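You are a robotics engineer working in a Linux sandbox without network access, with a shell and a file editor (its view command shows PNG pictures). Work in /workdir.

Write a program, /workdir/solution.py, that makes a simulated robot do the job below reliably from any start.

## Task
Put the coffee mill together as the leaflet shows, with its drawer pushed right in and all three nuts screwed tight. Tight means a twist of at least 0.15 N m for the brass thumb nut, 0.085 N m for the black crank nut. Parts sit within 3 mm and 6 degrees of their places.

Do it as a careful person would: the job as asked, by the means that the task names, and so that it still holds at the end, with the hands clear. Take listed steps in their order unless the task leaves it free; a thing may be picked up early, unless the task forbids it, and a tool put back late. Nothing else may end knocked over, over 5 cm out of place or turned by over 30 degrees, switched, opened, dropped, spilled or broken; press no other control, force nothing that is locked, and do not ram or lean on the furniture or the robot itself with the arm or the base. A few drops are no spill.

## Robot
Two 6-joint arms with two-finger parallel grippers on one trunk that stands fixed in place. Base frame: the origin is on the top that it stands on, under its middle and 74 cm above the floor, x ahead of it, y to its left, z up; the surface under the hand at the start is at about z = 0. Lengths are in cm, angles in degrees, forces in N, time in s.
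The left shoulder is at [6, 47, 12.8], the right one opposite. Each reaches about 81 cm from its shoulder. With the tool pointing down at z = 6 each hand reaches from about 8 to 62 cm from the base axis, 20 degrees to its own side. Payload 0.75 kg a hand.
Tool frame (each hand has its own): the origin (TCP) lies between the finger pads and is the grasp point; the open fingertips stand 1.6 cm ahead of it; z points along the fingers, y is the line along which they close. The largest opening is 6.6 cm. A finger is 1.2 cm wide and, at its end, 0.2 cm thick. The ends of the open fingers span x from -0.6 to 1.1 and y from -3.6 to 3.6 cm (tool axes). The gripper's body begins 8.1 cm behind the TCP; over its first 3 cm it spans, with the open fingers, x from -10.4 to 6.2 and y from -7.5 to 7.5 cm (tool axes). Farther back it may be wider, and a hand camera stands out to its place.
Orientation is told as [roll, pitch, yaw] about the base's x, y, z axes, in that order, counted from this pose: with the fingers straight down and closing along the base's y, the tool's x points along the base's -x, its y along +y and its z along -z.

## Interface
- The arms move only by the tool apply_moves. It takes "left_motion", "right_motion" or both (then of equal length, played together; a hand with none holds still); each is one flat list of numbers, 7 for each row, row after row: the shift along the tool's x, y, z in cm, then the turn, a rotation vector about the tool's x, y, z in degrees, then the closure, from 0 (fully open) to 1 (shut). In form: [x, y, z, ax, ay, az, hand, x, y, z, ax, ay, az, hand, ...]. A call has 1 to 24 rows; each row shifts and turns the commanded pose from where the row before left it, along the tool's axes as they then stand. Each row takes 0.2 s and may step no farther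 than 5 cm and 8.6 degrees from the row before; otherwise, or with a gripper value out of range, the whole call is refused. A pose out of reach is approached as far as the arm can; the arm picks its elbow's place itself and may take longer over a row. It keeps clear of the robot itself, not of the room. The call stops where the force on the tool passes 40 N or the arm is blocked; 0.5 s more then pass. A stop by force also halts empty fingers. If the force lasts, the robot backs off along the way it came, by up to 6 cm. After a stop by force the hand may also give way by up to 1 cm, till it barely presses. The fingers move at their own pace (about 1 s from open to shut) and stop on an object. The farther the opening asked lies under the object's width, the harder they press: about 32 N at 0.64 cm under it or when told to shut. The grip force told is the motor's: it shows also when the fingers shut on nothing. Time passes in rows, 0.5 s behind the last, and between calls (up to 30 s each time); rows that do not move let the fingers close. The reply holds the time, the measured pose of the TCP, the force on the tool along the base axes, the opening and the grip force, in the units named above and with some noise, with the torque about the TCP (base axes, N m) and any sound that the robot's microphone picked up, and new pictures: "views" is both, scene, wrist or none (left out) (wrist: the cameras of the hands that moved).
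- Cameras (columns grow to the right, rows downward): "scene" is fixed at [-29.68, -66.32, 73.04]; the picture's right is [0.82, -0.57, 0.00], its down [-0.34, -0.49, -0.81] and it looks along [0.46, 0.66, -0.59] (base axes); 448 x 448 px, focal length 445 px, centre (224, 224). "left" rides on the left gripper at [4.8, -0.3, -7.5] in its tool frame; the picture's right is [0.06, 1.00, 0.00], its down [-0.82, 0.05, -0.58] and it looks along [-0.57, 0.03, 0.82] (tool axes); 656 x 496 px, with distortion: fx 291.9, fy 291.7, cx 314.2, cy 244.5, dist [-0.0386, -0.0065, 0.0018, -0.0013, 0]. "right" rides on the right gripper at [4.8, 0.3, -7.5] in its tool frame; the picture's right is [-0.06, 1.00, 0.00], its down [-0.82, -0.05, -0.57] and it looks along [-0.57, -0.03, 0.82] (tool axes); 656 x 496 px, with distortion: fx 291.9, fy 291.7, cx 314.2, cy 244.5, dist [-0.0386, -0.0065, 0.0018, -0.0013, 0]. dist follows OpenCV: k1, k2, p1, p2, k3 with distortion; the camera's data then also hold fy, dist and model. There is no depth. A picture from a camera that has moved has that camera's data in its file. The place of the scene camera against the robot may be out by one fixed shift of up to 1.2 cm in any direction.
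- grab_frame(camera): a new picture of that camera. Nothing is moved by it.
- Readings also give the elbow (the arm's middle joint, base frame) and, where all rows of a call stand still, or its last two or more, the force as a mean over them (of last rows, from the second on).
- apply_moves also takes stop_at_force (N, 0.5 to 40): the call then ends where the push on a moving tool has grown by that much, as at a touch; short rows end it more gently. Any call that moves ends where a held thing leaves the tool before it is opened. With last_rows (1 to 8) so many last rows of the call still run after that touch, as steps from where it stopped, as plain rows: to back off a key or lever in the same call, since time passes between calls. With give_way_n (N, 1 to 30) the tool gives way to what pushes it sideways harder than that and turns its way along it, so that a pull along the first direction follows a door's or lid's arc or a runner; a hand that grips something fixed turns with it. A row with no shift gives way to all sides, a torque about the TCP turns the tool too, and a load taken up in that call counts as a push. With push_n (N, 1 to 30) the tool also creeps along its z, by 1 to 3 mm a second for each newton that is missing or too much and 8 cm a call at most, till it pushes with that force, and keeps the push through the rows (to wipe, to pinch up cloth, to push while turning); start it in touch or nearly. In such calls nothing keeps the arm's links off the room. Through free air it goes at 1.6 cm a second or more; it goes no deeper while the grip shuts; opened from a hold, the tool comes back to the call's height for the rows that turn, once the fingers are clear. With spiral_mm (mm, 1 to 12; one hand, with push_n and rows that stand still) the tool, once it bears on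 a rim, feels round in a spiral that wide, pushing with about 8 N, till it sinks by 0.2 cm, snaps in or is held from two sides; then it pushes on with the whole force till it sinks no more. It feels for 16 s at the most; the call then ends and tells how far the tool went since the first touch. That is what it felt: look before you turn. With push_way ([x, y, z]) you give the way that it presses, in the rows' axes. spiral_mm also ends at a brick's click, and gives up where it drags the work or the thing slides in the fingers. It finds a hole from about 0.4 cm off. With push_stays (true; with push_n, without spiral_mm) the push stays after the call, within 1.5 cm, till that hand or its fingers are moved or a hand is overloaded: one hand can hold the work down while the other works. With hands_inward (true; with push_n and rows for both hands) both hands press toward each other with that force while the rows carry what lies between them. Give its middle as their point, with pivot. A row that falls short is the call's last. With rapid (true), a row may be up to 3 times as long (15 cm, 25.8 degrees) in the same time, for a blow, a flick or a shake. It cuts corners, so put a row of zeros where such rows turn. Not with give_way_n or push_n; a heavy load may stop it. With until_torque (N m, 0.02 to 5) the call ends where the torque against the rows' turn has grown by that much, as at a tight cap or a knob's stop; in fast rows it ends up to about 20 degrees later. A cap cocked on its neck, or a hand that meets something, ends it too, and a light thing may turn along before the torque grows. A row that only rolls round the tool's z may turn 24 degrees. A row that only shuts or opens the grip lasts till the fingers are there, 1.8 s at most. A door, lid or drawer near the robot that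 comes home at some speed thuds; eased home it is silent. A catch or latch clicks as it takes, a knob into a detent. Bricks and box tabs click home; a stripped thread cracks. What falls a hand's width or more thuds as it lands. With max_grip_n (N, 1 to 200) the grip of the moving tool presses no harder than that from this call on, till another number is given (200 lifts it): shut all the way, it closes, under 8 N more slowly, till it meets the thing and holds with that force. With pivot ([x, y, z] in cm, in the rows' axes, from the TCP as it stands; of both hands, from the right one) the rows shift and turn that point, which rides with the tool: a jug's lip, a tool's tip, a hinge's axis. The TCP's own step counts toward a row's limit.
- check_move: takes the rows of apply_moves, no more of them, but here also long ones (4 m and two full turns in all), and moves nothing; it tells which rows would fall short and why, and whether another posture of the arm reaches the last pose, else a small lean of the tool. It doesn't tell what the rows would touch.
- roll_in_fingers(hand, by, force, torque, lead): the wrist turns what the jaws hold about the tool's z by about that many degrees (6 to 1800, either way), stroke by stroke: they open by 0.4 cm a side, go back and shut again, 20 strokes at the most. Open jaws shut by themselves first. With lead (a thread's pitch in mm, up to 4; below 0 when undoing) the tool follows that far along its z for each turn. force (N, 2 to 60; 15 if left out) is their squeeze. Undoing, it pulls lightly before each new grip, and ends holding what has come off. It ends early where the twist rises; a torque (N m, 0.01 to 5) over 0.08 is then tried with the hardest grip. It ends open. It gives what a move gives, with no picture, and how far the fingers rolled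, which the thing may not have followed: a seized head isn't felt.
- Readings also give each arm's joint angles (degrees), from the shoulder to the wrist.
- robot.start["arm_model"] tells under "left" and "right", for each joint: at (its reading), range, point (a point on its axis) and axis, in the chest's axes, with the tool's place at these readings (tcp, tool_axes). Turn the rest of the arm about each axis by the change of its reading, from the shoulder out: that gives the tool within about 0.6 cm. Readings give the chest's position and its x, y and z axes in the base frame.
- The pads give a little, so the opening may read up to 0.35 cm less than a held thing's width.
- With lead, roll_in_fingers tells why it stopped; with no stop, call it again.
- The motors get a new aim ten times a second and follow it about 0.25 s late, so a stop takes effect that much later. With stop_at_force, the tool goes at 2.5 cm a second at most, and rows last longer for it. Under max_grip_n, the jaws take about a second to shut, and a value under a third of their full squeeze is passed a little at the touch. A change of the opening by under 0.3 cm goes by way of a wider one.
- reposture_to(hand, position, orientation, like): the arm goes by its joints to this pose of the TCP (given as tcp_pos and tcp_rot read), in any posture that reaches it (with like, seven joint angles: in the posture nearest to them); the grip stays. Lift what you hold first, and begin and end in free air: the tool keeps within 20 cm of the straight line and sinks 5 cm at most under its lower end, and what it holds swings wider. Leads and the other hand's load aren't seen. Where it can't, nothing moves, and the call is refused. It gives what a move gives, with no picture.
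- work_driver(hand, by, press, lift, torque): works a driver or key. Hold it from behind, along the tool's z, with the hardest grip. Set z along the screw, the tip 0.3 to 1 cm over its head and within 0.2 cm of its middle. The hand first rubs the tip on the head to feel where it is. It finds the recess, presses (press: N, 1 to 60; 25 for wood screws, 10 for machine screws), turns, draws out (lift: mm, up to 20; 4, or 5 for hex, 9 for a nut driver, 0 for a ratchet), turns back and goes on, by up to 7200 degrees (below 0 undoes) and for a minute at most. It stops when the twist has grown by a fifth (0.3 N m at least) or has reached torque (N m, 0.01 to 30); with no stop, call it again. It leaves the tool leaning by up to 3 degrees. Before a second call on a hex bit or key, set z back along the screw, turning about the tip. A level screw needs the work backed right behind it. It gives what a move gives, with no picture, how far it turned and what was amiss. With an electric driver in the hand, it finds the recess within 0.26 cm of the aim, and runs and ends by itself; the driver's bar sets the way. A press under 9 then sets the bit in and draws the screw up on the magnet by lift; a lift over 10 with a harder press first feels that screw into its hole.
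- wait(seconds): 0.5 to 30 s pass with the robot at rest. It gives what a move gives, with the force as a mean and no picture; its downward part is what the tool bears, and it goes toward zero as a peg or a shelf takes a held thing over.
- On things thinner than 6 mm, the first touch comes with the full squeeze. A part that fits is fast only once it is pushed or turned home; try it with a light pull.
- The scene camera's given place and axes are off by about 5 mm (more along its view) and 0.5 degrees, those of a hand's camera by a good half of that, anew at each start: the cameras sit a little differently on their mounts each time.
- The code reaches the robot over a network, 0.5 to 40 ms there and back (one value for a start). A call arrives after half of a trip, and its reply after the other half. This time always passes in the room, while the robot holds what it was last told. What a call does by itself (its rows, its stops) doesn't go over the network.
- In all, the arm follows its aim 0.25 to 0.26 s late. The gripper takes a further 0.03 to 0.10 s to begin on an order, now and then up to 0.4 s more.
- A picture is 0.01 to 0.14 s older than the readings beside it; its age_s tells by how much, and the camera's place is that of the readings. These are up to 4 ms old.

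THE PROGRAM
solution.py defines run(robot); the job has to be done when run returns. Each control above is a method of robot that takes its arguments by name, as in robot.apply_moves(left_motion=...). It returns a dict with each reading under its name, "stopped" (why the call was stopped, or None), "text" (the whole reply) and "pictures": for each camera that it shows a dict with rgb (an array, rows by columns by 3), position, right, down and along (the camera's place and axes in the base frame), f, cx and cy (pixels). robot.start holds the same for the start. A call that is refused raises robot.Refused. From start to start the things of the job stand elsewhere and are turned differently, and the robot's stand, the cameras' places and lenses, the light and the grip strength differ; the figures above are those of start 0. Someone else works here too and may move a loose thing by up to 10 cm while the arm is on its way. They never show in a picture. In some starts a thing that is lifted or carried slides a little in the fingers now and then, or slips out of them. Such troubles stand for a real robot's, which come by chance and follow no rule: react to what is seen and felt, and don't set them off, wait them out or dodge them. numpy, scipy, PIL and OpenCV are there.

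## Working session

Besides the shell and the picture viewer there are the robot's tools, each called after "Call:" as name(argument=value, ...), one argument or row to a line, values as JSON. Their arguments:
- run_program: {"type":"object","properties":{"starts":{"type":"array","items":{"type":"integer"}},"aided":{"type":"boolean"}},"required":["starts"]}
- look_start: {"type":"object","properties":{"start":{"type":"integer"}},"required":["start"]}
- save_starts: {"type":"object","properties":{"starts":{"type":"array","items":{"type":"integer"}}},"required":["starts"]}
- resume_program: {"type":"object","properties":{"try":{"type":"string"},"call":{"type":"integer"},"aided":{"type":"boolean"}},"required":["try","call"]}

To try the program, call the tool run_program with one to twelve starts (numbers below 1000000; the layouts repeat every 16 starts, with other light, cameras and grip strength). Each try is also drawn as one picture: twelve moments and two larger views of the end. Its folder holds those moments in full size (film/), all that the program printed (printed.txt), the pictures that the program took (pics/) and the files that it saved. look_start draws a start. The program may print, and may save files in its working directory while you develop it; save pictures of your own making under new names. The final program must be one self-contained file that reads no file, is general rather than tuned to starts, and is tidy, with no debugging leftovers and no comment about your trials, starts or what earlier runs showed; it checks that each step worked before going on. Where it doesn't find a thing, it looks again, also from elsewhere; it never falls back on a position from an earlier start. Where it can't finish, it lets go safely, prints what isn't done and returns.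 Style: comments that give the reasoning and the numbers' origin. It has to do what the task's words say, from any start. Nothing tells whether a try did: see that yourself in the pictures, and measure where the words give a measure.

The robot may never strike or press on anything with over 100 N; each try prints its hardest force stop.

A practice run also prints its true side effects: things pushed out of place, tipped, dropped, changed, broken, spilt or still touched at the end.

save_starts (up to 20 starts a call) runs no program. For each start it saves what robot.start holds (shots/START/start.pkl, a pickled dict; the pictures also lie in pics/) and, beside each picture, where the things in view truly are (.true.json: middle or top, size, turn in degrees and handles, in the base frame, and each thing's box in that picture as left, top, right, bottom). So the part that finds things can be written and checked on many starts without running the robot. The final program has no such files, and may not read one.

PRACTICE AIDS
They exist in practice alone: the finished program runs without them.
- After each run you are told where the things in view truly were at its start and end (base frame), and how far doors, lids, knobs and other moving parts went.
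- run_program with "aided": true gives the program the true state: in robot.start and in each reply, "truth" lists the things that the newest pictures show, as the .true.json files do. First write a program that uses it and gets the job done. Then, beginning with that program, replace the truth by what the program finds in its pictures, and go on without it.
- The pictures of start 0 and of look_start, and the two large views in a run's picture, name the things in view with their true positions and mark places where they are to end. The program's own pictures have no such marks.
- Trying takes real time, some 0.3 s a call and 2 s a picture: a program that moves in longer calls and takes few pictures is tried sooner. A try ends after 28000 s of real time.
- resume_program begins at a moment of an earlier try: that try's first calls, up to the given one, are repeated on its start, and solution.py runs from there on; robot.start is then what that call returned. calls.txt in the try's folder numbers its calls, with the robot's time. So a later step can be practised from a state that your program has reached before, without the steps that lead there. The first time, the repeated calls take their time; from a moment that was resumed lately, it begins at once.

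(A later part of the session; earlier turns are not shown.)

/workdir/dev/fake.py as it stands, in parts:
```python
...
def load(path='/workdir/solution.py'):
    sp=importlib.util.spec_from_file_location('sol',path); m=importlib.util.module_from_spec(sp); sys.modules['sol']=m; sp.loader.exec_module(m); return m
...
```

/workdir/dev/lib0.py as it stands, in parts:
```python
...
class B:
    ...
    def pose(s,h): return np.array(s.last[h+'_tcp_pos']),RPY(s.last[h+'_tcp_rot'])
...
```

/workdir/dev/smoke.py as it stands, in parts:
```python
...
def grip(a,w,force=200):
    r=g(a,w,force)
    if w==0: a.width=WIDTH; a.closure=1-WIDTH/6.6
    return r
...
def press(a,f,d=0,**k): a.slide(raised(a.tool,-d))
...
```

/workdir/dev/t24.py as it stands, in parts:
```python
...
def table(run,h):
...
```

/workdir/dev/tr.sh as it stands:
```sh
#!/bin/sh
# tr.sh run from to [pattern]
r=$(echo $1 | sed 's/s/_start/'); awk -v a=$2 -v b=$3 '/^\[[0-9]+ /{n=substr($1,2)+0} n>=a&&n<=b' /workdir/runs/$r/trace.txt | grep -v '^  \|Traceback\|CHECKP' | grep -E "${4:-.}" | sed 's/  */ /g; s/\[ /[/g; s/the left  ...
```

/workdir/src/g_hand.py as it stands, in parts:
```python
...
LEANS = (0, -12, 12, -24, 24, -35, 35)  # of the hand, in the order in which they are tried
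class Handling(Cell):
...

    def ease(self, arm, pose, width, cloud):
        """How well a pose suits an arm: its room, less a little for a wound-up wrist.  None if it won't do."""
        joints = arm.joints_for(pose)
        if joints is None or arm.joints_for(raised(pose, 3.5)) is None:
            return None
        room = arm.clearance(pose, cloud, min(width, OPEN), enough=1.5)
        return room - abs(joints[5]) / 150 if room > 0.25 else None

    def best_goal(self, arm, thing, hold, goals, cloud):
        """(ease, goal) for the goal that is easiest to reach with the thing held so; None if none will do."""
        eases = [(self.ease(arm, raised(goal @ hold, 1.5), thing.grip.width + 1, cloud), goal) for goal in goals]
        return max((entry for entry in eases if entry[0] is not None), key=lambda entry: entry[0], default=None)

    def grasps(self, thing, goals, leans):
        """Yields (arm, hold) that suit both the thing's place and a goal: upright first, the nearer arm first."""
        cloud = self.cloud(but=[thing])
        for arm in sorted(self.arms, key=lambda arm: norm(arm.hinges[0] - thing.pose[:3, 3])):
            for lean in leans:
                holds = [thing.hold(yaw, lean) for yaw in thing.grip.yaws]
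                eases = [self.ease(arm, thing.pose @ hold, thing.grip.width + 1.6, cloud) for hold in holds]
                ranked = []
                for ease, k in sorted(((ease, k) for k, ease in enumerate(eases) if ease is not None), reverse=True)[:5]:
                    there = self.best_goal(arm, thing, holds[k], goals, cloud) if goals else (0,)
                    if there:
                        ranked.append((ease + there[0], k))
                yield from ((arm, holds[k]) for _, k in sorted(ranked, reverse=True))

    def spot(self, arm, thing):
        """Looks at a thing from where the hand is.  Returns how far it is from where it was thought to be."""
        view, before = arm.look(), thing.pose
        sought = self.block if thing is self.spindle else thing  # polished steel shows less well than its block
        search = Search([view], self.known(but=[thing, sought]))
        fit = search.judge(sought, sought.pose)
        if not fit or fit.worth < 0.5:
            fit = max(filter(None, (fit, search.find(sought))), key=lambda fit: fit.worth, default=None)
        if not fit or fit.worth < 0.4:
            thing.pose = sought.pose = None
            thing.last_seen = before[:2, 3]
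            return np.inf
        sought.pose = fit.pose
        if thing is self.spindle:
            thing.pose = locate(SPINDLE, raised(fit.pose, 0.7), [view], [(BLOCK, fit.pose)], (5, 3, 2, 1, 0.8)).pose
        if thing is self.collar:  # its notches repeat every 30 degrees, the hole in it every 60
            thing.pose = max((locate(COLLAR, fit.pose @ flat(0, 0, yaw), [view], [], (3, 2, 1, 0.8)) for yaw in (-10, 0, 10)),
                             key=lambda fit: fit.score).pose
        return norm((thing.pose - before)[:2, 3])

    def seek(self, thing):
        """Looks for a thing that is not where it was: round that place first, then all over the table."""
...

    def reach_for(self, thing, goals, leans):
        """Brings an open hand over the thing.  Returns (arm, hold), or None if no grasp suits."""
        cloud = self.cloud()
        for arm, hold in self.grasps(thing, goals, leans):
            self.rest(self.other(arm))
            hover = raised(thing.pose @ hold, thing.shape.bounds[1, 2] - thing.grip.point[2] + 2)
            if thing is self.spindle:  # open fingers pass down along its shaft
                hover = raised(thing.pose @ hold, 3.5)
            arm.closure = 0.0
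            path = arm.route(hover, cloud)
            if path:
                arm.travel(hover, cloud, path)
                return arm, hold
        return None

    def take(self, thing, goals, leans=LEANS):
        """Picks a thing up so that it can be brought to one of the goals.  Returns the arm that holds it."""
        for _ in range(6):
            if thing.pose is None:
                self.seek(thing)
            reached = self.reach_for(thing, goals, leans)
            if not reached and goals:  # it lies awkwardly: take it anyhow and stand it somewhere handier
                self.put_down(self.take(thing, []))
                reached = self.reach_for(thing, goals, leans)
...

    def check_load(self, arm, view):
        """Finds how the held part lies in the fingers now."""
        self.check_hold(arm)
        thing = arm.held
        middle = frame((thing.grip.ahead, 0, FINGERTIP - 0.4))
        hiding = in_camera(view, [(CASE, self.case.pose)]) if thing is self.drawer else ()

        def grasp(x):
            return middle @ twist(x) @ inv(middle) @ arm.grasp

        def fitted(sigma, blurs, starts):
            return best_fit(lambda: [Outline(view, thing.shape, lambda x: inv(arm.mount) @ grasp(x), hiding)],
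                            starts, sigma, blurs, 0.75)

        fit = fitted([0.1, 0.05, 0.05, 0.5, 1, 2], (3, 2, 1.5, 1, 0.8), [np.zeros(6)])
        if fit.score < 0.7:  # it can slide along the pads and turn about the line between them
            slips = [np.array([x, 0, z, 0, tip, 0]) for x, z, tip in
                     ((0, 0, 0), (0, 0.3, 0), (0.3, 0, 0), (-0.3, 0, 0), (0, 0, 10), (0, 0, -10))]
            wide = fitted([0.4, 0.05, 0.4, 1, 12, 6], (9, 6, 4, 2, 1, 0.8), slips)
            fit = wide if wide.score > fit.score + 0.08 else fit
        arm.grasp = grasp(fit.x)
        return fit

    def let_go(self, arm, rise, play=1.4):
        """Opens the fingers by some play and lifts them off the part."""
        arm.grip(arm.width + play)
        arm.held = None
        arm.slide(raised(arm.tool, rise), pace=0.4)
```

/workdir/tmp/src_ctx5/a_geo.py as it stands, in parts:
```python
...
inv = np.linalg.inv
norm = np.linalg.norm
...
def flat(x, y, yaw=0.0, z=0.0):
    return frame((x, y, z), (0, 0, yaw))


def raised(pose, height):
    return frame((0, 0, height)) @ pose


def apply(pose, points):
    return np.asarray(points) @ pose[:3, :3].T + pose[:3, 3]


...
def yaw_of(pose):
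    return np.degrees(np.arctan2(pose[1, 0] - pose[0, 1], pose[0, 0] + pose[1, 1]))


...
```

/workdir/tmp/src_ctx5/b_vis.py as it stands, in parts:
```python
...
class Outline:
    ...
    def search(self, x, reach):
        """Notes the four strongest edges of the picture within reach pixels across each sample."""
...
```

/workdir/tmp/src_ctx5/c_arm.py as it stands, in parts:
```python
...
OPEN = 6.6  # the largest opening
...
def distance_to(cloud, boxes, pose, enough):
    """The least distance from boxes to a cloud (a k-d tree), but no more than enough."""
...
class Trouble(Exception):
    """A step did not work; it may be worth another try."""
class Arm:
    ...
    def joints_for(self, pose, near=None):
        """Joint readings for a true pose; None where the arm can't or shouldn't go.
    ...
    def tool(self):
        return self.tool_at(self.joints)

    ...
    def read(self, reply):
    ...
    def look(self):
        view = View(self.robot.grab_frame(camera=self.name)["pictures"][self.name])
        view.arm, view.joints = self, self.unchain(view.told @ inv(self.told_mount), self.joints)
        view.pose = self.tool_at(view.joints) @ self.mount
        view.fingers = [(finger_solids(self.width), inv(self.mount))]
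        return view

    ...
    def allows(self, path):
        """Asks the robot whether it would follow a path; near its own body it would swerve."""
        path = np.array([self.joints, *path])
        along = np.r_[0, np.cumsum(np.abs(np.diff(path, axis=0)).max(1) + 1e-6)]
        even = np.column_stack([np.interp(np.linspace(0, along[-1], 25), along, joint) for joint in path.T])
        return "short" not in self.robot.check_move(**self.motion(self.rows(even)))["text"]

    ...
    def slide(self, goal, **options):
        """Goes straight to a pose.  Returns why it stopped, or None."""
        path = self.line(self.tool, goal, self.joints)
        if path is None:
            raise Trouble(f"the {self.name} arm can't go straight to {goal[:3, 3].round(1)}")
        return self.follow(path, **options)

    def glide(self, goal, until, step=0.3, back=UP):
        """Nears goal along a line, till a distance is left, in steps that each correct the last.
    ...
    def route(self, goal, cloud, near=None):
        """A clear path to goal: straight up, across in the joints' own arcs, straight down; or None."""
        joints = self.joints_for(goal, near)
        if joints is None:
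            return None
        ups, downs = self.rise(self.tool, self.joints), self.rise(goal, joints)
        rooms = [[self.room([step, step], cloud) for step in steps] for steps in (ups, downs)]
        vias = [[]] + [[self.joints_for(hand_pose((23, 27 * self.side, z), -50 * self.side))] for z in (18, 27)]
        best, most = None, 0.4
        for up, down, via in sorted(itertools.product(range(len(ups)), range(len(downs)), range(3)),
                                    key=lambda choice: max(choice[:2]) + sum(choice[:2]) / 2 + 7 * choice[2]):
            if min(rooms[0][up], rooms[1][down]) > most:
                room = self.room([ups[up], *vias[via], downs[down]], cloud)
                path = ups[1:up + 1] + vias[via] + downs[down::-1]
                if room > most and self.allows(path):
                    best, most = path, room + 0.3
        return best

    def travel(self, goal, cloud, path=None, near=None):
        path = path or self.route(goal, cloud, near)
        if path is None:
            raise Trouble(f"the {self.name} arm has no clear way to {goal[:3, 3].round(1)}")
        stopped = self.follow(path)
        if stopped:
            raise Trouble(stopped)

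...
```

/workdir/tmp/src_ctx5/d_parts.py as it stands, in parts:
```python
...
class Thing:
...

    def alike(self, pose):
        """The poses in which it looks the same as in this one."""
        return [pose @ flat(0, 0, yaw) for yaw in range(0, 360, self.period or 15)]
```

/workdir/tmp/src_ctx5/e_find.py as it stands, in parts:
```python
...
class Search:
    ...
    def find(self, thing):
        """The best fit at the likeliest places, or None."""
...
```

```bash
cd /workdir; python - <<'E'
import pickle,numpy as np
from scipy.spatial.transform import Rotation as Ro
for run,a,b in (('021_start0',862,889),('021_start2',895,914),('021_start7',830,849)):
    d=pickle.load(open(f'/workdir/runs/{run}/log.pkl','rb')); p0=None; print(run)
    for n,name,tag,k,o in d['calls']:
        if a<=n<=b and name=='apply_moves':
            T={t['name']:t for t in o.get('truth') or []}
            g=lambda s:T[s]['yaw'] if s in T else np.nan
            z=-Ro.from_euler('xyz',o['left_tcp_rot'],degrees=True).as_matrix()[:,2]
            p=np.array(o['right_tcp_pos']); p0=p if p0 is None else p0
            print(n,'J6 %.0f w%.2f M %.2f/%.2f'%(o['left_joint angles'][6],o['left_width'],-(np.array(o['left_ft_torque'])@z),o['left_ft_torque'][2]),'nut-sp %d'%((g('black crank nut')-g('steel burr spindle'))%360),'crank %d cr-sp %d'%(g('balanced steel crank'),(g('balanced steel crank')-g('steel burr spindle')+30)%60-30),'yield %.2f'%np.linalg.norm((p-p0)[:2]),np.array(o['right_wrist_force']).round(1),'STOP' if o['stopped'] else '')
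E
```

```text
021_start0
862 J6 -160 w2.07 M 0.07/0.06 nut-sp 203 crank -92 cr-sp 13 yield 0.00 [-0.4  0.2  0.4] 
863 J6 -160 w3.16 M 0.00/-0.01 nut-sp 203 crank -92 cr-sp 12 yield 0.00 [-0.3  0.3  0.2] 
864 J6 160 w3.16 M -0.00/-0.01 nut-sp 203 crank -91 cr-sp 13 yield 0.00 [-0.3  0.6  0.5] 
865 J6 160 w2.11 M 0.06/0.05 nut-sp 203 crank -91 cr-sp 12 yield 0.00 [-0.1 -0.1 -0.4] 
866 J6 -159 w2.11 M 0.07/0.07 nut-sp 249 crank -94 cr-sp 14 yield 0.15 [-1.3 -0.3  0.7] 
867 J6 -160 w3.10 M 0.02/0.01 nut-sp 249 crank -93 cr-sp 13 yield 0.12 [-0.7  0.6 -0.6] 
868 J6 159 w3.10 M -0.02/-0.02 nut-sp 250 crank -93 cr-sp 13 yield 0.09 [ 0.4  1.3 -0.5] 
869 J6 160 w2.21 M 0.01/0.00 nut-sp 249 crank -91 cr-sp 13 yield 0.06 [-1.   0.4  0. ] 
870 J6 110 w2.16 M -0.04/-0.03 nut-sp 239 crank -91 cr-sp 16 yield 0.31 [-0.6  2.6  1. ] STOP
871 J6 110 w2.13 M -0.00/-0.01 nut-sp 239 crank -93 cr-sp 14 yield 0.31 [0.  2.8 0.5] 
872 J6 109 w2.13 M 0.06/0.07 nut-sp 238 crank -95 cr-sp 13 yield 0.31 [-0.2  3.3  0.6] 
873 J6 106 w2.13 M 0.17/0.18 nut-sp 239 crank -96 cr-sp 15 yield 0.39 [-1.1 -1.4  1.3] 
874 J6 106 w2.13 M 0.08/0.07 nut-sp 238 crank -97 cr-sp 14 yield 0.42 [-0.7 -0.8  0.7] 
875 J6 103 w2.13 M 0.11/0.10 nut-sp 238 crank -98 cr-sp 15 yield 0.54 [-0.9 -0.6  0.3] 
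876 J6 101 w2.13 M 0.14/0.13 nut-sp 239 crank -99 cr-sp 17 yield 0.62 [-2.7 -1.   1. ] 
877 J6 98 w2.13 M 0.13/0.14 nut-sp 238 crank -100 cr-sp 18 yield 0.66 [-2.  -0.4  1. ] 
878 J6 96 w2.13 M 0.14/0.15 nut-sp 237 crank -100 cr-sp 19 yield 0.66 [-1.1 -0.6  1.9] 
879 J6 96 w2.13 M 0.16/0.15 nut-sp 237 crank -100 cr-sp 19 yield 0.66 [-0.9 -0.7  0.8] 
880 J6 95 w2.13 M 0.11/0.11 nut-sp 237 crank -100 cr-sp 20 yield 0.66 [-2.   0.   1.2] 
881 J6 93 w2.13 M 0.16/0.15 nut-sp 236 crank -100 cr-sp 21 yield 0.71 [-1.9 -0.1  0.4] 
882 J6 92 w2.13 M 0.12/0.12 nut-sp 236 crank -100 cr-sp 22 yield 0.71 [-2.7 -0.7  1. ] 
883 J6 90 w2.13 M 0.18/0.17 nut-sp 235 crank -100 cr-sp 23 yield 0.72 [-1.4  0.   0.5] 
884 J6 89 w2.13 M 0.14/0.14 nut-sp 234 crank -100 cr-sp 23 yield 0.72 [-1.9  1.3  1.8] 
885 J6 86 w2.13 M 0.15/0.15 nut-sp 233 crank -100 cr-sp 25 yield 0.72 [-1.6 -0.8  1.3] 
886 J6 86 w2.13 M 0.14/0.14 nut-sp 233 crank -100 cr-sp 25 yield 0.72 [-2.8  0.   0.8] 
887 J6 83 w2.13 M 0.08/0.07 nut-sp 232 crank -100 cr-sp 27 yield 0.74 [-2.1 -0.2  1. ] 
888 J6 81 w2.13 M 0.09/0.09 nut-sp 232 crank -100 cr-sp 29 yield 0.72 [-1.6 -0.4 -0.2] 
889 J6 78 w2.13 M 0.11/0.11 nut-sp 233 crank -99 cr-sp -27 yield 0.67 [-2.8 -1.   1.1] 
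021_start2
895 J6 -160 w2.19 M 0.08/0.08 nut-sp 298 crank -91 cr-sp 14 yield 0.00 [-0.8  0.2 -0.3] 
896 J6 -160 w3.12 M -0.03/-0.03 nut-sp 298 crank -91 cr-sp 12 yield 0.00 [ 0.  -0.3  0.7] 
897 J6 160 w3.12 M 0.00/0.00 nut-sp 298 crank -91 cr-sp 12 yield 0.00 [0.3 0.2 0.6] 
898 J6 160 w2.11 M 0.02/0.02 nut-sp 298 crank -91 cr-sp 12 yield 0.00 [ 0.8  0.3 -0.6] 
899 J6 -97 w2.11 M -0.00/0.00 nut-sp 41 crank -89 cr-sp 15 yield 0.09 [ 1.5  0.1 -1.3] STOP
900 J6 -97 w2.05 M 0.02/0.02 nut-sp 42 crank -90 cr-sp 14 yield 0.10 [ 0.2 -1.   0.5] 
901 J6 -99 w2.05 M 0.05/0.05 nut-sp 41 crank -92 cr-sp 14 yield 0.11 [ 0.3 -1.2  1. ] 
902 J6 -101 w2.05 M 0.05/0.05 nut-sp 41 crank -94 cr-sp 14 yield 0.27 [-1.4 -0.5  0.8] 
903 J6 -104 w2.05 M 0.08/0.08 nut-sp 41 crank -95 cr-sp 15 yield 0.36 [-2.2 -1.3  1.2] 
904 J6 -106 w2.05 M 0.13/0.13 nut-sp 42 crank -96 cr-sp 17 yield 0.44 [-0.7 -0.9 -0.1] 
905 J6 -108 w2.05 M 0.12/0.12 nut-sp 41 crank -97 cr-sp 18 yield 0.49 [-1.7 -0.9  0.6] 
906 J6 -110 w2.05 M 0.11/0.11 nut-sp 40 crank -97 cr-sp 19 yield 0.52 [-1.4  0.7  0.7] 
907 J6 -113 w2.05 M 0.13/0.13 nut-sp 39 crank -98 cr-sp 20 yield 0.54 [-2.2  0.1  0. ] 
908 J6 -116 w2.05 M 0.12/0.12 nut-sp 37 crank -98 cr-sp 21 yield 0.56 [-0.9  0.  -0.9] 
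909 J6 -118 w2.05 M 0.17/0.17 nut-sp 37 crank -98 cr-sp 23 yield 0.57 [-2.5  0.1  0.7] 
910 J6 -119 w2.05 M 0.12/0.12 nut-sp 38 crank -98 cr-sp 24 yield 0.57 [-2.  -0.7  0.3] 
911 J6 -121 w2.05 M 0.11/0.11 nut-sp 36 crank -98 cr-sp 25 yield 0.57 [-1.8  0.6  0.5] 
912 J6 -124 w2.05 M 0.16/0.16 nut-sp 36 crank -98 cr-sp 28 yield 0.61 [-1.6  0.1 -0.4] 
913 J6 -124 w2.05 M 0.11/0.11 nut-sp 36 crank -98 cr-sp 28 yield 0.58 [-1.6 -0.7 -0.3] 
914 J6 -127 w2.05 M 0.11/0.11 nut-sp 36 crank -98 cr-sp -30 yield 0.57 [-2.   0.3 -0.5] 
021_start7
830 J6 160 w3.47 M -0.07/-0.07 nut-sp 296 crank -106 cr-sp 12 yield 0.00 [ 0.3 -0.4 -0.1] 
831 J6 160 w3.47 M 0.01/0.01 nut-sp 296 crank -106 cr-sp 12 yield 0.00 [-0.3  0.1 -0.4] 
832 J6 160 w1.99 M 0.03/0.03 nut-sp 296 crank -106 cr-sp 11 yield 0.00 [-0.5  0.   0. ] 
833 J6 -159 w1.98 M 0.08/0.08 nut-sp 343 crank -107 cr-sp 14 yield 0.01 [ 0.3 -0.2  0.3] 
834 J6 -159 w3.10 M 0.03/0.03 nut-sp 343 crank -107 cr-sp 12 yield 0.01 [-0.2  0.6 -0.8] 
835 J6 159 w3.10 M -0.05/-0.05 nut-sp 343 crank -107 cr-sp 12 yield 0.01 [-0.3  0.2  0.9] 
836 J6 159 w2.15 M -0.04/-0.04 nut-sp 343 crank -106 cr-sp 13 yield 0.01 [0.3 0.5 0.3] 
837 J6 -131 w2.07 M -0.06/-0.05 nut-sp 52 crank -106 cr-sp 16 yield 0.27 [-0.2 -0.6  0.6] STOP
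838 J6 -131 w2.05 M 0.02/0.02 nut-sp 52 crank -108 cr-sp 14 yield 0.30 [-1.6  0.7  1.4] 
839 J6 -133 w2.04 M 0.06/0.07 nut-sp 51 crank -110 cr-sp 13 yield 0.30 [-1.4 -0.4  0.2] 
840 J6 -135 w2.04 M 0.09/0.09 nut-sp 51 crank -111 cr-sp 15 yield 0.37 [-1.4  0.9  0.3] 
841 J6 -138 w2.04 M 0.11/0.12 nut-sp 51 crank -112 cr-sp 16 yield 0.46 [-2.1  0.   0.7] 
842 J6 -140 w2.04 M 0.12/0.11 nut-sp 50 crank -112 cr-sp 17 yield 0.49 [-1.9  0.5 -0.1] 
843 J6 -142 w2.04 M 0.14/0.14 nut-sp 49 crank -113 cr-sp 18 yield 0.51 [-1.7  1.2  0.2] 
844 J6 -145 w2.04 M 0.16/0.15 nut-sp 48 crank -113 cr-sp 19 yield 0.54 [-1.9  0.4  1. ] 
845 J6 -145 w2.04 M 0.16/0.16 nut-sp 48 crank -113 cr-sp 20 yield 0.54 [-2.2  0.5  0.4] 
846 J6 -146 w2.04 M 0.16/0.16 nut-sp 49 crank -113 cr-sp 21 yield 0.54 [-1.4  0.5  0.7] 
847 J6 -147 w3.43 M 0.02/0.02 nut-sp 48 crank -111 cr-sp 18 yield 0.38 [-1.   0.2 -0.2] 
848 J6 -147 w3.43 M 0.01/0.01 nut-sp 49 crank -111 cr-sp 15 yield 0.37 [-1.7 -0.4  0.6] 
```

```bash
cd /workdir; cat dev/slips.py | head -30; python dev/slips.py $(ls runs | grep -E '^0(17|18|19|20|21)' | sed 's/_start/s/') 2>&1 | cut -c1-250 | head -40
```

```text
"""slips.py runs: grasp changes between looks, and lost loads"""
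import sys,pickle,re,numpy as np
np.set_printoptions(precision=2,suppress=True,linewidth=200)
for run in sys.argv[1:]:
    run=run.replace('s','_start'); D=pickle.load(open(f'/workdir/runs/{run}/log.pkl','rb')); out=[]; F=[]
    for l in open(f'/workdir/runs/{run}/trace.txt'):
        m=re.match(r'\[(\d+) (\d+)\] check_load\s+-> fit ([\d.]+)/\d+ \[([^\]]*)\]',l)
        if m:
            x=np.array(m[4].split(),float); tag=[c[2] for c in D['calls'] if c[0]==int(m[1])][0]
            if np.abs(x[:3]).max()>.2 or np.abs(x[3:5]).max()>2.5 or float(m[3])<.55: out.append('%s %s %s %s'%(m[1],tag[:7],m[3],x[[0,2,4]]))
    for n,name,tag,k,o in D['calls']:
        for h in('left','right'):
            if o.get(h+'_finger_force',0)>15: F.append(o[h+'_finger_force'])
            if 'left the tool' in (o.get('stopped') or '') and h+'_motion' in k: out.append('LOST %d %s z%.0f rows %d %s'%(n,tag[:7],o[h+'_tcp_pos'][2],len(k[h+'_motion'])//7,[l for l in o['text'].splitlines() if 'sound' in l or 'hear' in l]))
    print(run,'grip %.0f'%np.median(F),' | '.join(out))
numpy/_core/fromnumeric.py:3860: RuntimeWarning: Mean of empty slice.
  return _methods._mean(a, axis=axis, dtype=dtype,
numpy/_core/_methods.py:144: RuntimeWarning: invalid value encountered in scalar divide
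  ret = ret.dtype.type(ret / rcount)
017_start0 grip 32 182 hopper 0.75 [-0.02  0.47 -0.15]
017_start1 grip nan 
017_start4 grip 25 
018_start0 grip 32 
018_start1 grip 27 LOST 127 ring bu z6 rows 4 []
018_start6 grip 33 91 spindle 0.73 [ 0.03  0.25 -1.02] | 538 crank n 0.74 [ 0.03 -0.16 -9.87] | 542 crank n 0.75 [ 0.03 -0.28 -3.35]
Traceback (most recent call last):
  File "/workdir/dev/slips.py", line 5, in <module>
    run=run.replace('s','_start'); D=pickle.load(open(f'/workdir/runs/{run}/log.pkl','rb')); out=[]; F=[]
                                                 ~~~~^^^^^^^^^^^^^^^^^^^^^^^^^^^^^^^^^^^^^
FileNotFoundError: [Errno 2] No such file or directory: '/workdir/runs/019_start0/log.pkl'
```

```bash
cd /workdir; for r in $(ls runs | grep -E '^0(18|19|20|21)'); do grep -h '\] inspect' runs/$r/trace.txt | grep -v 'drawer' | sed "s/^/${r/_start/s} /"; done | sed 's/  */ /g; s/\[ /[/g; s/inspect -> fit//' | awk '{ if ($0 !~ / spindle \(/) print; }' | sed -E 's/\[[0-9]+ [0-9]+\]//; s/\([^)]*\)//' | sort -k9,10 | cut -c1-140
```

```text
021s2   0.78/157 [0.02 -0.01 0.03 0.37 0.9 -0. ] bush  TRUE [18.2, -1.1] y-151 t0 z13.2
018s0   0.82/186 [-0.11 0.15 -0.25 -2.15 -1.89 -1.3 ] collar  TRUE [17.6, 1.6] y-58 t0 z15.2
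021s0   0.79/838 [0.13 0. 0.08 -0.31 -0.16 -0. ] hopper  TRUE [18.7, -0.1] y134 t0 z10.0
018s6   0.85/372 [-0.03 -0.02 0.11 -0.86 0.27 0.2 ] ring burr  TRUE [18.5, 2.0] y-113 t0 z8.6
018s0   0.76/141 [0.01 -0.01 0.14 -0.01 0.1 0.2 ] thumb nut  TRUE [23.4, -3.7] y-49 t0 z10.5
018s0   0.72/144 [0. -0.04 0.09 0.98 0.26 -0.04] bush  TRUE [17.6, 1.6] y-121 t0 z13.2
018s6   0.65/126 [-0.03 -0. -0.01 0.75 -0.83 -0.01] bush  TRUE [18.2, 1.9] y-60 t0 z13.2
021s0   0.77/149 [0.04 -0.03 0.08 0.9 1.3 -0.03] bush  TRUE [18.7, 0.0] y-125 t0 z13.2
021s7   0.68/151 [-0.01 -0.02 0.07 0.68 0.76 -0.02] bush  TRUE [18.9, -1.6] y-83 t0 z13.2
018s6   0.87/194 [-0.03 0.02 -0.24 -0.88 -0.73 -0.28] collar  TRUE [18.2, 1.8] y-90 t0 z15.2
021s0   0.84/179 [0.08 0.1 -0.21 -2.16 -0.61 0.08] collar  TRUE [18.7, 0.0] y-60 t0 z15.2
021s2   0.86/183 [0.07 0.07 -0.24 -1.79 0.45 -0.01] collar  TRUE [18.1, -1.1] y1 t0 z15.2
021s7   0.84/178 [0.06 0.07 -0.19 -1.95 -0.92 2.01] collar  TRUE [18.9, -1.5] y-72 t0 z15.2
018s0   0.86/471 [-0.15 0.01 0.09 -0.33 -0.85 -0.02] cover  TRUE [17.6, 1.5] y-87 t0 z14.0
018s6   0.85/473 [-0.09 0.06 0.13 0.01 -0.2 0.03] cover  TRUE [18.1, 1.9] y-82 t0 z14.0
021s0   0.83/464 [0.05 0. 0.1 -0.02 -0.66 -0.02] cover  TRUE [18.7, 0.0] y-73 t0 z14.0
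021s2   0.85/496 [-0.01 0.05 0.11 0.38 -0.47 0.06] cover  TRUE [18.2, -1.0] y-90 t0 z14.0
021s7   0.86/480 [-0. -0.03 0.1 0.03 0.02 -0.06] cover  TRUE [18.9, -1.6] y-71 t0 z14.0
018s0   0.71/420 [0.01 -0.2 0.05 3.82 0.26 0.97] crank  TRUE [17.7, 0.5] y-86 t0 z16.1
018s6   0.87/399 [0.03 -0.09 -0.01 -0.75 0.47 0.01] crank  TRUE [18.2, 0.8] y-90 t0 z16.1
021s0   0.83/385 [-0.13 -0.07 0.02 -0.6 -0.48 1.58] crank  TRUE [18.6, -1.0] y-90 t0 z16.1
021s2   0.89/400 [-0.03 -0.11 0.01 -0.48 -0.94 -0.33] crank  TRUE [18.1, -2.1] y-90 t0 z16.1
021s7   0.84/378 [-0.01 -0.02 -0.01 -0.14 0.36 2.69] crank  TRUE [18.7, -2.5] y-102 t0 z16.1
018s0   0.39/71 [0.03 0. -0.2 0.03 0.18 -0.01] crank nut  TRUE [17.7, 1.6] y-90 t1 z17.6
018s6   0.60/72 [0.02 0.03 0.06 -0.22 0.06 0.17] crank nut  TRUE [18.3, 1.9] y-90 t0 z17.2
021s0   0.84/74 [0.01 0.13 0.29 -0.94 0.27 -0.09] crank nut  TRUE [18.8, 0.0] y115 t1 z17.2
021s2   0.75/75 [0. -0.01 0.41 0.14 -0.03 -0.06] crank nut  TRUE [18.3, -1.1] y153 t1 z17.2
021s7   0.71/70 [0.03 -0. -0.02 0.18 0.28 0.06] crank nut  TRUE [19.0, -1.5] y-137 t0 z17.2
018s0   0.80/829 [0.1 -0.05 0.11 0.09 0.09 0.03] hopper  TRUE [18.5, 1.9] y135 t0 z10.0
018s6   0.82/843 [-0.04 -0.04 0.08 -0.17 -0.5 0.25] hopper  TRUE [18.4, 2.0] y135 t0 z10.0
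021s2   0.82/846 [0.1 -0.02 0.1 -0.32 0.07 -0.06] hopper  TRUE [18.2, -1.2] y135 t0 z10.0
021s3   0.85/844 [-0. -0.1 0.07 -0.4 -0.1 -0.01] hopper  TRUE [18.4, 2.0] y135 t0 z10.0
021s5   0.84/867 [-0.01 0.03 0.05 0.9 0.17 0.16] hopper  TRUE [18.5, 2.0] y-45 t0 z10.0
021s7   0.83/845 [-0.04 -0.03 0.11 0.05 -0.02 -0.46] hopper  TRUE [18.9, -1.5] y119 t0 z10.0
018s0   0.83/381 [0.01 -0.04 0.13 -0.33 0.6 0.07] ring burr  TRUE [18.5, 1.9] y-86 t0 z8.6
021s0   0.81/373 [0.02 0.06 0.14 -0.45 0.88 0.13] ring burr  TRUE [18.7, 0.1] y-91 t0 z8.6
021s2   0.81/410 [0.07 -0.04 0.14 -0.13 0.43 0.04] ring burr  TRUE [18.3, -1.2] y-72 t0 z8.6
021s3   0.57/378 [-0.02 0.05 0.59 -2.44 -4.85 -0.04] ring burr  TRUE [18.5, 2.1] y-115 t15 z8.4
021s5   0.84/379 [-0.03 -0.09 0.13 -0.17 0.13 -0.08] ring burr  TRUE [18.4, 1.9] y-73 t0 z8.6
021s7   0.87/366 [0.07 -0.03 0.13 -0.87 0.26 0.09] ring burr  TRUE [19.0, -1.6] y-111 t0 z8.6
018s0   0.70/126 [-0. -0.01 0.09 0.03 -0.32 0.08] thumb nut  TRUE [11.7, 6.9] y83 t0 z10.5
018s6   0.70/137 [-0.01 0.02 0.16 0.2 0.14 -0.02] thumb nut  TRUE [12.6, 7.5] y-32 t0 z10.5
018s6   0.77/141 [-0.01 0.01 0.24 -0.22 0.03 0.03] thumb nut  TRUE [23.8, -3.7] y-92 t0 z10.5
021s0   0.80/143 [-0. 0.02 0.25 -0.62 0.62 -0.07] thumb nut  TRUE [13.1, 5.8] y162 t0 z10.5
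021s0   0.81/138 [0.03 -0.01 0.08 -0.35 0.25 0.04] thumb nut  TRUE [24.1, -5.7] y-67 t0 z10.5
021s2   0.77/146 [-0.01 0. 0.15 -0.01 0.3 0.04] thumb nut  TRUE [12.6, 4.6] y-146 t0 z10.5
021s2   0.86/140 [0.02 0.02 0.14 -0.71 -0.04 -0.12] thumb nut  TRUE [23.7, -6.7] y-131 t0 z10.5
021s3   0.77/138 [-0.02 0.04 0.09 -0.55 -0.21 -0.04] thumb nut  TRUE [24.2, -3.5] y-61 t0 z10.5
021s3   0.83/152 [-0.02 0.01 0.24 0.55 -0.27 0.15] thumb nut  TRUE [12.9, 7.6] y-82 t0 z10.5
021s5   0.85/139 [0.03 -0.02 0.21 -0.15 0.49 0.08] thumb nut  TRUE [23.0, -4.6] y-168 t0 z10.5
021s5   0.85/141 [-0. -0.01 0.25 0.84 -0.63 0.12] thumb nut  TRUE [12.9, 7.9] y-38 t0 z10.5
021s7   0.80/140 [0.03 0.01 0.14 0.51 0.97 0.06] thumb nut  TRUE [15.0, 5.3] y-137 t0 z10.5
021s7   0.81/145 [-0.04 -0. 0.11 0.38 -0.4 -0.02] thumb nut  TRUE [22.8, -8.5] y-31 t0 z10.5grep: runs/019_start0/trace.txt: No such file or directory
grep: runs/019_start2/trace.txt: No such file or directory
grep: runs/019_start3/trace.txt: No such file or directory
grep: runs/019_start7/trace.txt: No such file or directory
```

```bash
cd /workdir; for r in 021s2 021s0 020s2 020s0 020s3 020s7; do echo == $r; W=210 dev/tr.sh $r 60 260 'ENTER|GAP|TROUBLE|DONE' | head -14; done; n=$(grep -m1 ENTER runs/021_start2/trace.txt | sed 's/\[\([0-9]*\).*/\1/'); W=200 dev/tr.sh 021s2 $((n-18)) $((n+45)) | grep -v check_load
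```

```text
== 021s2
[60 62] DONE survey None cpu 19
[128 143] ENTER [-16.95 -0.18 1.13] [0.03 -0.07 -0.01] TRUE [9.8, 6.3] y-129 t0 z1.2 TRUE [19.9, -1.7] y-129 t0 z0.0
[143 155] ENTER [-16.93 -0.21 1.06] [-0.24 -0.54 1.27] TRUE [9.8, 6.3] y-128 t0 z1.1 TRUE [19.9, -1.7] y-129 t0 z0.0
[165 173] ENTER [-15.31 -0.13 1.2 ] [-0.36 0.86 0.62] TRUE [11.0, 5.5] y-129 t0 z1.2 TRUE [19.9, -1.7] y-129 t0 z0.0
[176 185] DONE drawer None cpu 27
[181 187] GAP 5.435 TRUE [13.8, 3.3] y-130 t1 z1.1 TRUE [19.9, -1.7] y-129 t0 z0.0
[203 206] GAP -0.015 TRUE [18.0, -0.1] y-129 t0 z1.2 TRUE [19.9, -1.7] y-129 t0 z0.0
[203 206] DONE drawer right in None cpu 28
[227 234] DONE case back in its place None cpu 30
== 021s0
[65 66] DONE survey None cpu 19
[133 144] ENTER [-15.36 -0.01 1.14] [-0.01 -0.37 0.02] TRUE [10.4, 7.8] y-114 t0 z1.2 TRUE [20.8, 3.2] y-114 t0 z0.0
[142 153] DONE drawer None cpu 25
[146 155] GAP 5.700 TRUE [13.4, 6.5] y-114 t1 z1.1 TRUE [20.8, 3.2] y-114 t0 z0.0
[170 176] GAP 0.326 TRUE [18.5, 4.2] y-114 t0 z1.2 TRUE [20.8, 3.2] y-114 t0 z0.0
[187 190] GAP 0.067 TRUE [18.5, 4.2] y-114 t0 z1.2 TRUE [20.8, 3.2] y-114 t0 z0.0
[187 190] DONE drawer right in None cpu 26
[207 211] DONE case back in its place None cpu 28
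[247 252] DONE spindle 0.02 fit 0.73/294 [-0.01 -0.02 -0.04 0.4 0.29 -0.32] cpu 31
== 020s2
[60 62] DONE survey None cpu 19
[156 177] ENTER [-16.79 0.1 0.59] [0.33 -2.61 1.57] TRUE [10.1, 5.0] y-120 t3 z0.5 TRUE [21.0, -1.9] y-121 t0 z0.0
[178 195] ENTER [-16.03 -0.16 1.41] [-0.61 -0.48 0.11] TRUE [11.1, 4.0] y-120 t1 z1.0 TRUE [21.0, -1.9] y-121 t0 z0.0
[236 242] TROUBLE Trouble('the drawer does not go right in') [' ~~~~~~~~~~~~~~~~^^^^^', ' raise Trouble("the drawer does not go right in")']
[260 272] TROUBLE Trouble('the mill is not where it was') [" r=f(s,*a,**k); say(name,_show(a) if args else '','->',_show(r),*(extra(s,r,*a,**k) if extra else ())); return r", ' raise Trouble("the mill is not wh
== 020s0
[64 65] DONE survey None cpu 20
== 020s3
[61 61] DONE survey None cpu 19
== 020s7
[60 61] DONE survey None cpu 19
[132 151] TROUBLE Trouble('the held thing left the tool; the commanded pose is now the measured one') [' ~~~~~~~~~~^^^^^^^^^^^^^^^^^^^', ' raise Trouble(stopped)']
[113 130] sight -> (20.34 -1.74 0.06 y-38.3 t0.2) 0.85 TRUE [19.9, -1.7] y-129 t0 z0.0
[115 131] sight -> (20.33 -1.77 0.11 y-38.2 t0.2) 0.85 TRUE [19.9, -1.7] y-129 t0 z0.0
[123 139] glide -> True (0,) [-0.08 -0.2 0.11 -0.19 0.14 0.02] F [-1. 11. 1.] TRUE [9.4, 6.4] y-129 t1 z1.2
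[127 143] glide -> False (0,) [-1.2 0.86 -0.05 0.32 0.04 -0.27] F [-4. 6. 2.] TRUE [9.8, 6.3] y-129 t0 z1.2
[128 143] sight -> (20.37 -1.76 0.10 y-38.6 t0.2) 0.79 TRUE [19.9, -1.7] y-129 t0 z0.0
[128 143] ENTER [-16.95 -0.18 1.13] [0.03 -0.07 -0.01] TRUE [9.8, 6.3] y-129 t0 z1.2 TRUE [19.9, -1.7] y-129 t0 z0.0
[130 144] sight -> (20.20 -1.73 0.08 y-38.5 t0.2) 0.85 TRUE [19.9, -1.7] y-129 t0 z0.0
[132 145] sight -> (20.35 -1.76 0.09 y-38.2 t0.2) 0.87 TRUE [19.9, -1.7] y-129 t0 z0.0
[139 152] glide -> True (0,) [-0.26 -0.04 -0.11 -0.04 0.26 -0.15] F [-2. 1. 6.] TRUE [9.3, 6.6] y-129 t0 z1.1
[142 155] glide -> False (0,) [-1.19 0.83 -0.1 -0.04 0.26 0.95] F [-3. 12. 1.] TRUE [9.8, 6.3] y-128 t0 z1.1
[143 155] sight -> (20.38 -1.79 0.10 y-38.5 t0.2) 0.81 TRUE [19.9, -1.7] y-129 t0 z0.0
[143 155] ENTER [-16.93 -0.21 1.06] [-0.24 -0.54 1.27] TRUE [9.8, 6.3] y-128 t0 z1.1 TRUE [19.9, -1.7] y-129 t0 z0.0
[145 156] sight -> (20.30 -1.73 0.08 y-38.1 t0.1) 0.87 TRUE [19.9, -1.7] y-129 t0 z0.0
[147 157] sight -> (20.34 -1.77 0.09 y-38.0 t0.1) 0.89 TRUE [19.9, -1.7] y-129 t0 z0.0
[155 165] glide -> True (0,) [-0.02 -0.12 0.06 -0.34 0.02 -0.33] F [-1. -4. 5.] TRUE [9.5, 6.5] y-129 t1 z1.2
[164 173] glide -> True (0,) [-0.01 -0.04 -0.01 -0.26 0. -0.02] F [-2. 9. -1.] TRUE [11.0, 5.5] y-129 t0 z1.2
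[165 173] sight -> (20.20 -1.72 0.10 y-38.9 t0.2) 0.76 TRUE [19.9, -1.7] y-129 t0 z0.0
[165 173] ENTER [-15.31 -0.13 1.2 ] [-0.36 0.86 0.62] TRUE [11.0, 5.5] y-129 t0 z1.2 TRUE [19.9, -1.7] y-129 t0 z0.0
[173 182] glide -> True (0, 0.7) [-0.03 0.04 0.01 0.16 0.02 -0.16] F [-2. 8. -1.] TRUE [13.8, 3.2] y-129 t1 z1.2
```

```bash
cd /workdir; rm -rf tmp/src_ctx6; cp -r src tmp/src_ctx6; python - <<'E'
import re
def sub(path,old,new):
    s=open(path).read(); assert s.count(old)==1,(path,s.count(old),old[:60]); open(path,'w').write(s.replace(old,new))

sub('src/c_arm.py','''        best, most = None, 0.4
        for up, down, via in sorted(itertools.product(range(len(ups)), range(len(downs)), range(3)),
                                    key=lambda choice: max(choice[:2]) + sum(choice[:2]) / 2 + 7 * choice[2]):
            if min(rooms[0][up], rooms[1][down]) > most:
                room = self.room([ups[up], *vias[via], downs[down]], cloud)
                path = ups[1:up + 1] + vias[via] + downs[down::-1]
                if room > most and self.allows(path):
                    best, most = path, room + 0.3
        return best
''','''        # Low ways are short and gentle on what may fall: each 3 cm of height must gain 0.5 cm of room.
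        choices = itertools.product(range(len(ups)), range(len(downs)), range(3))
        best, merit = None, -np.inf
        for cost, up, down, via in sorted((max(up, down) / 4 + (up + down) / 8 + via, up, down, via)
                                          for up, down, via in choices):
            needed = max(0.4, merit + cost)
            if min(rooms[0][up], rooms[1][down]) > needed:
                room = self.room([ups[up], *vias[via], downs[down]], cloud)
                path = ups[1:up + 1] + vias[via] + downs[down::-1]
                if room > needed and self.allows(path):
                    best, merit = path, room - cost
        return best
''')

sub('src/d_parts.py','''    def alike(self, pose):''','''    def aim(self, hold, tool):
        """The tool's pose for a hold, as near to its present heading as the thing's pattern allows."""
        step = {0: 1, 60: 30}.get(self.period, self.period)
        return self.pose @ flat(0, 0, step * np.round(yaw_of(inv(self.pose) @ tool @ inv(hold)) / step)) @ hold

    def alike(self, pose):''')

g='src/g_hand.py'
sub(g,'''    def ease(self, arm, pose, width, cloud):
        """How well a pose suits an arm: its room, less a little for a wound-up wrist.  None if it won't do."""
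        joints = arm.joints_for(pose)
        if joints is None or arm.joints_for(raised(pose, 3.5)) is None:
            return None''','''    def ease(self, arm, pose, width, cloud, above=3.5):
        """How well a pose suits an arm that comes from above: its room, less a little for a wound-up wrist."""
        joints = arm.joints_for(pose)
        if joints is None or arm.joints_for(raised(pose, above)) is None:
            return None''')
sub(g,'''    def best_goal(self, arm, thing, hold, goals, cloud):
        """(ease, goal) for the goal that is easiest to reach with the thing held so; None if none will do."""
        eases = [(self.ease(arm, raised(goal @ hold, 1.5), thing.grip.width + 1, cloud), goal) for goal in goals]
        return max((entry for entry in eases if entry[0] is not None), key=lambda entry: entry[0], default=None)

    def grasps(self, thing, goals, leans):
        """Yields (arm, hold) that suit both the thing's place and a goal: upright first, the nearer arm first."""''',
'''    def chooser(self, thing, goals, height):
        """A function of arm and hold: (ease, goal) for the goal that is easiest to come down to, or None."""
        cloud = self.cloud(but=[thing])

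        def choose(arm, hold):
            eases = [(self.ease(arm, raised(goal @ hold, 1.5), thing.grip.width + 1, cloud, max(height, 3.5)), goal)
                     for goal in goals]
            return max((entry for entry in eases if entry[0] is not None), key=lambda entry: entry[0], default=None)

        return choose

    def grasps(self, thing, choose, leans):
        """Yields (arm, hold) that suit both the thing's place and a goal: upright first, the nearer arm first."""''')
sub(g,'''                    there = self.best_goal(arm, thing, holds[k], goals, cloud) if goals else (0,)''','''                    there = choose(arm, holds[k]) if choose else (0,)''')
sub(g,'''        if not fit or fit.worth < 0.5:
            fit = max(filter(None, (fit, search.find(sought))), key=lambda fit: fit.worth, default=None)
        if not fit or fit.worth < 0.4:
            thing.pose''','''        if not fit or fit.score < 0.6:  # colours are unsure in the hand's shadow: at the known place, edges do
            fit = search.find(sought) or (fit if fit and fit.worth > 0.4 else None)
        if not fit:
            thing.pose''')
sub(g,'''    def reach_for(self, thing, goals, leans):''','''    def reach_for(self, thing, choose, leans):''')
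sub(g,'''in self.grasps(thing, goals, leans):''','''in self.grasps(thing, choose, leans):''')
s=open(g).read()
a=s.index('    def take(self'); b=s.index('    def check_load(')
s=s[:a]+'''    def take(self, thing, choose=None, leans=LEANS):
        """Picks a thing up so that a goal can be chosen for it.  Returns the arm that holds it."""
        for _ in range(6):
            if thing.pose is None:
                self.seek(thing)
            reached = self.reach_for(thing, choose, leans)
            if not reached and choose:  # it lies awkwardly: take it anyhow and stand it somewhere handier
                self.put_down(self.take(thing))
                reached = self.reach_for(thing, choose, leans)
            if not reached:
                break
            arm, hold = reached
            height = (arm.tool - thing.pose @ hold)[2, 3]
            if self.spot(arm, thing) > 1:
                continue
            goal = thing.aim(hold, arm.tool)
            arm.slide(raised(goal, height))
            arm.closure = max(0.0, 1 - (thing.grip.width + 1.8) / OPEN)
            if arm.glide(goal, 1.1, 1.5) and self.spot(arm, thing) < 0.6 and arm.glide(thing.aim(hold, arm.tool), 0):
                if self.grasp(arm, thing, thing.pose):
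                    thing.pose = None
                    arm.slide(raised(arm.tool, 2.5), pace=0.3)
                    self.check_load(arm, arm.look())
                    return arm
                arm.grip(arm.width + 1.4)
            arm.slide(raised(arm.tool, height), pace=0.4)
        raise Trouble(f"the {thing.name} could not be picked up")

    def grasp(self, arm, thing, pose):
        """Shuts the fingers on a thing that stands at a pose.  False if what they hold is not as wide as it."""
        arm.grip(0)
        if abs(arm.width - thing.grip.width) > 0.5:
            return False
        arm.held, arm.grasp = thing, inv(arm.tool) @ pose
        arm.grasp[1, 3] -= apply(arm.grasp, thing.grip.point)[1]  # the jaws draw it to their middle
        return True

    def put_down(self, arm):
        """Stands the held part on a free spot in the middle of the arm's side of the table."""
        thing, cloud = arm.held, self.cloud()
        spots = np.array([(x, y * arm.side, 2) for x in range(8, 34, 2) for y in range(12, 38, 2)])
        merit = np.minimum(cloud.query(spots)[0], 8) - 0.1 * norm(spots - (19, 22 * arm.side, 2), axis=1)
        middle = flat(*-thing.shape.bounds.mean(0)[:2])
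        places = [[flat(x, y, yaw) @ middle for yaw in range(0, 360, 30)] for x, y, _ in spots[np.argsort(-merit)[:12]]]
        places = [[goal for goal in goals if distance_to(cloud, thing.shape.bounds[None], goal, 2) > 1.5] for goals in places]
        if thing is self.spindle:  # it only stands in its block
            places = [thing.alike(raised(self.block.pose, 0.7))]
        for goals in places:
            best = self.chooser(thing, goals, 3)(arm, inv(arm.grasp))
            path = best and arm.route(raised(best[1] @ inv(arm.grasp), 3), cloud)
            if path:
                arm.travel(None, cloud, path)
                self.check_load(arm, arm.look())
                arm.glide(best[1] @ inv(arm.grasp), 0.3, 0.6)
                arm.press(2, 0.3)
                thing.pose = best[1]
                self.let_go(arm, thing.shape.bounds[1, 2] - thing.grip.point[2] + 1.5)
                return
        raise Trouble(f"there is no room to put the {thing.name} down")

    def check_hold(self, arm):
        """Raises Trouble if the held part has slipped out: the fingers then shut farther than its width."""
        thing = arm.held
        if arm.width < thing.grip.width - 0.6:
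            arm.held, thing.last_seen = None, arm.tool[:2, 3]
            raise Trouble(f"the {thing.name} has left the fingers")

'''+s[b:]
open(g,'w').write(s)
sub(g,'''        arm.grasp = grasp(fit.x)
        return fit''','''        if fit.score < 0.5:  # it may have gone only just now, before the fingers could follow
            arm.grip(0)
            self.check_hold(arm)
        arm.grasp = grasp(fit.x)
        return fit''')
E
sed -n 1,60p dev/smoke.py
```

```text
"""runs the new steps on the kinematic stand-in with vision stubbed, to catch plain errors"""
from t26 import *
import builtins
S.say=lambda *a:None; S._true=lambda n:(); S._txt=lambda r:''
c=cell(int(sys.argv[1]),2); F=c.robot
Assembly.sight=lambda s,a,but=():(None,s.case.pose)
class X: pass
def insp(s,v,case,part,*a):
    f=X(); f.pose=s.mounted[part]; f.score=.9; f.x=np.zeros(6); return f
Assembly.inspect=insp; Handling.spot=lambda s,a,t:0; Handling.check_load=lambda s,a,v:None; Arm.look=lambda a:None
g=Arm.grip
def grip(a,w,force=200):
    r=g(a,w,force)
    if w==0: a.width=WIDTH; a.closure=1-WIDTH/6.6
    return r
Arm.grip=grip
def press(a,f,d=0,**k): a.slide(raised(a.tool,-d))
Arm.press=press
ro=Arm.roll
def roll(a,angle,adv=0,**k):
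    for _ in range(40): ro(a,angle/40,adv/40)
    a.torque=np.array([0,0,.3 if k else a.torque[2]]); a.reply={}
Arm.roll=roll
tk=Handling.take
def take(s,t,*a,**k):
    global WIDTH; WIDTH=t.grip.width; return tk(s,t,*a,**k)
Handling.take=take
mv=Assembly.move_case
def move(s,g):
    global WIDTH; WIDTH=4.65; return mv(s,g)
Assembly.move_case=move
for name,f in c.steps()[1:]:
    t=F.t
    try: f()
    except Trouble as e: print('TROUBLE',e)
    print(name,'%.0f'%(F.t-t),end='; ')
```

```bash
cd /workdir; sed -i 's/self\.grasp(arm, thing/self.seize(arm, thing/; s/def grasp(self, arm, thing, pose)/def seize(self, arm, thing, pose)/' src/g_hand.py; a=$(grep 'DONE spindle' runs/021_start3/trace.txt | sed 's/\[\([0-9]*\).*/\1/');  b=$(grep 'DONE ring' runs/021_start3/trace.txt | sed 's/\[\([0-9]*\).*/\1/'); W=220 dev/tr.sh 021s3 $a $b; for r in 021s0 021s2 021s5 021s7; do W=220 dev/tr.sh $r 0 9999 'press' | cut -c1-150 | awk '{print}' | sed 's/press -> None//' | head -30 | wc -l; done
```

```text
[102 114] sight -> (19.51 1.51 0.05 y-1.2 t0.2) 0.85 TRUE [18.5, 2.0] y-90 t0 z0.0
[102 114] inspect -> fit 0.72/226 [-0.04 -0.03 -0.19 0.43 -0.17 -0.25] spindle (0.03 -0.04 6.21 y89.7 t0.5) TRUE [18.5, 2.0] y-90 t0 z6.3
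[102 114] inspect -> fit 0.78/271 [-0.05 -0.02 -0.02 0.23 0.13 -1.6 ] spindle (0.02 -0.05 6.38 y88.4 t0.3) TRUE [18.5, 2.0] y-90 t0 z6.3
[102 114] DONE spindle -0.18 fit 0.72/226 [-0.04 -0.03 -0.19 0.43 -0.17 -0.25] cpu 21
[107 120] reach_for -> left (0.25 -0.25 2.68 y-45.0 t0.0)
[108 120] spot left ring burr -> 0.14 (14.93 27.11 0.08 y0.8 t0.0) 0.86 TRUE [13.7, 27.5] y-81 t0 z0.0
[111 123] glide -> True (1.1, 1.5) [0.03 0. 1.18 0.19 -0.14 0.15] F [0. -1. 4.]
[112 123] spot left ring burr -> 0.03 (14.91 27.14 0.09 y0.0 t0.0) 0.88 TRUE [13.7, 27.5] y-81 t0 z0.0
[117 128] glide -> True (0,) [-0.01 -0.09 -0. 0.06 0.13 0.31] F [-2. 6. 2.]
[120 131] check_load -> fit 0.87/469 [-0.03 0.01 -0.04 0.02 -0.56 -0.02] w4.71 grasp [0.4 0. 2.66] TRUE [13.6, 27.6] y-81 t0 z2.4
[124 136] check_load -> fit 0.87/476 [0. -0. 0. -0.09 0. -0.31] w4.71 grasp [0.41 0. 2.66] TRUE [18.5, 1.7] y-111 t2 z18.6
[124 136] sight -> (19.44 1.55 0.01 y-1.1 t0.1) 0.92 TRUE [18.5, 2.0] y-90 t0 z0.0
[131 142] glide -> True (10.0,) [0.02 0.02 10.1 -0.16 -0.05 0.08] F [5. -18. 4.] TRUE [18.6, 2.0] y-112 t0 z18.6
[131 142] line_up -> (19.62 1.10 11.26 y-75.8 t0.6)
[139 150] glide -> True (2.8, 1.2) [-0.06 0.01 2.78 -0.04 0.05 -0.3 ] F [0. -2. 3.] TRUE [18.5, 1.9] y-112 t0 z11.3
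[140 150] check_load -> fit 0.79/475 [0.01 0. -0.01 0.08 0.13 0.1 ] w4.71 grasp [0.41 -0. 2.65] TRUE [18.5, 1.9] y-112 t0 z11.3
[140 150] sight -> (19.52 1.53 0.02 y-0.9 t0.3) 0.82 TRUE [18.5, 2.0] y-90 t0 z0.0
[144 154] glide -> True (1.65,) [-0.02 0.04 1.64 -0.19 0.03 0.03] F [1. -3. 1.] TRUE [18.5, 1.9] y-112 t0 z10.1
[144 154] line_up -> (19.56 1.12 11.26 y-75.6 t0.5)
[145 156] press -> None {} (19.54 1.23 12.33 y-75.0 t0.4) F [-2. 2. 8.] TRUE [18.5, 2.0] y-112 t7 z9.2 []
[146 159] press -> None {} (19.54 1.24 12.30 y-75.0 t0.4) F [-1. 3. 6.] TRUE [18.5, 2.0] y-113 t7 z9.2 []
[147 166] STOP SANK; the commanded pose is now the measured one
[147 166] press -> None {'spiral_mm': 4} (19.52 1.26 11.83 y-74.6 t0.4) F [1. -4. 2.] TRUE [18.5, 2.1] y-115 t15 z8.3 ['went: [-0.02, 0.04, -0.48]', 'SANK; ']
[151 169] sight -> (19.46 1.55 -0.00 y-0.7 t0.3) 0.83 TRUE [18.5, 2.0] y-90 t0 z0.0
[151 169] inspect -> fit 0.57/378 [-0.02 0.05 0.59 -2.44 -4.85 -0.04] ring burr (0.01 0.05 9.19 y-30.0 t5.4) TRUE [18.5, 2.1] y-115 t15 z8.4
[151 169] inspect -> fit 0.75/284 [-0.01 0. -0.02 -0.26 0.33 -1.9 ] spindle (0.02 -0.06 6.36 y86.5 t0.5) TRUE [18.5, 1.9] y-90 t0 z6.3
[151 169] DONE ring burr 0.57 fit 0.57/378 [-0.02 0.05 0.59 -2.44 -4.85 -0.04] cpu 24
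18
16
6
15
```

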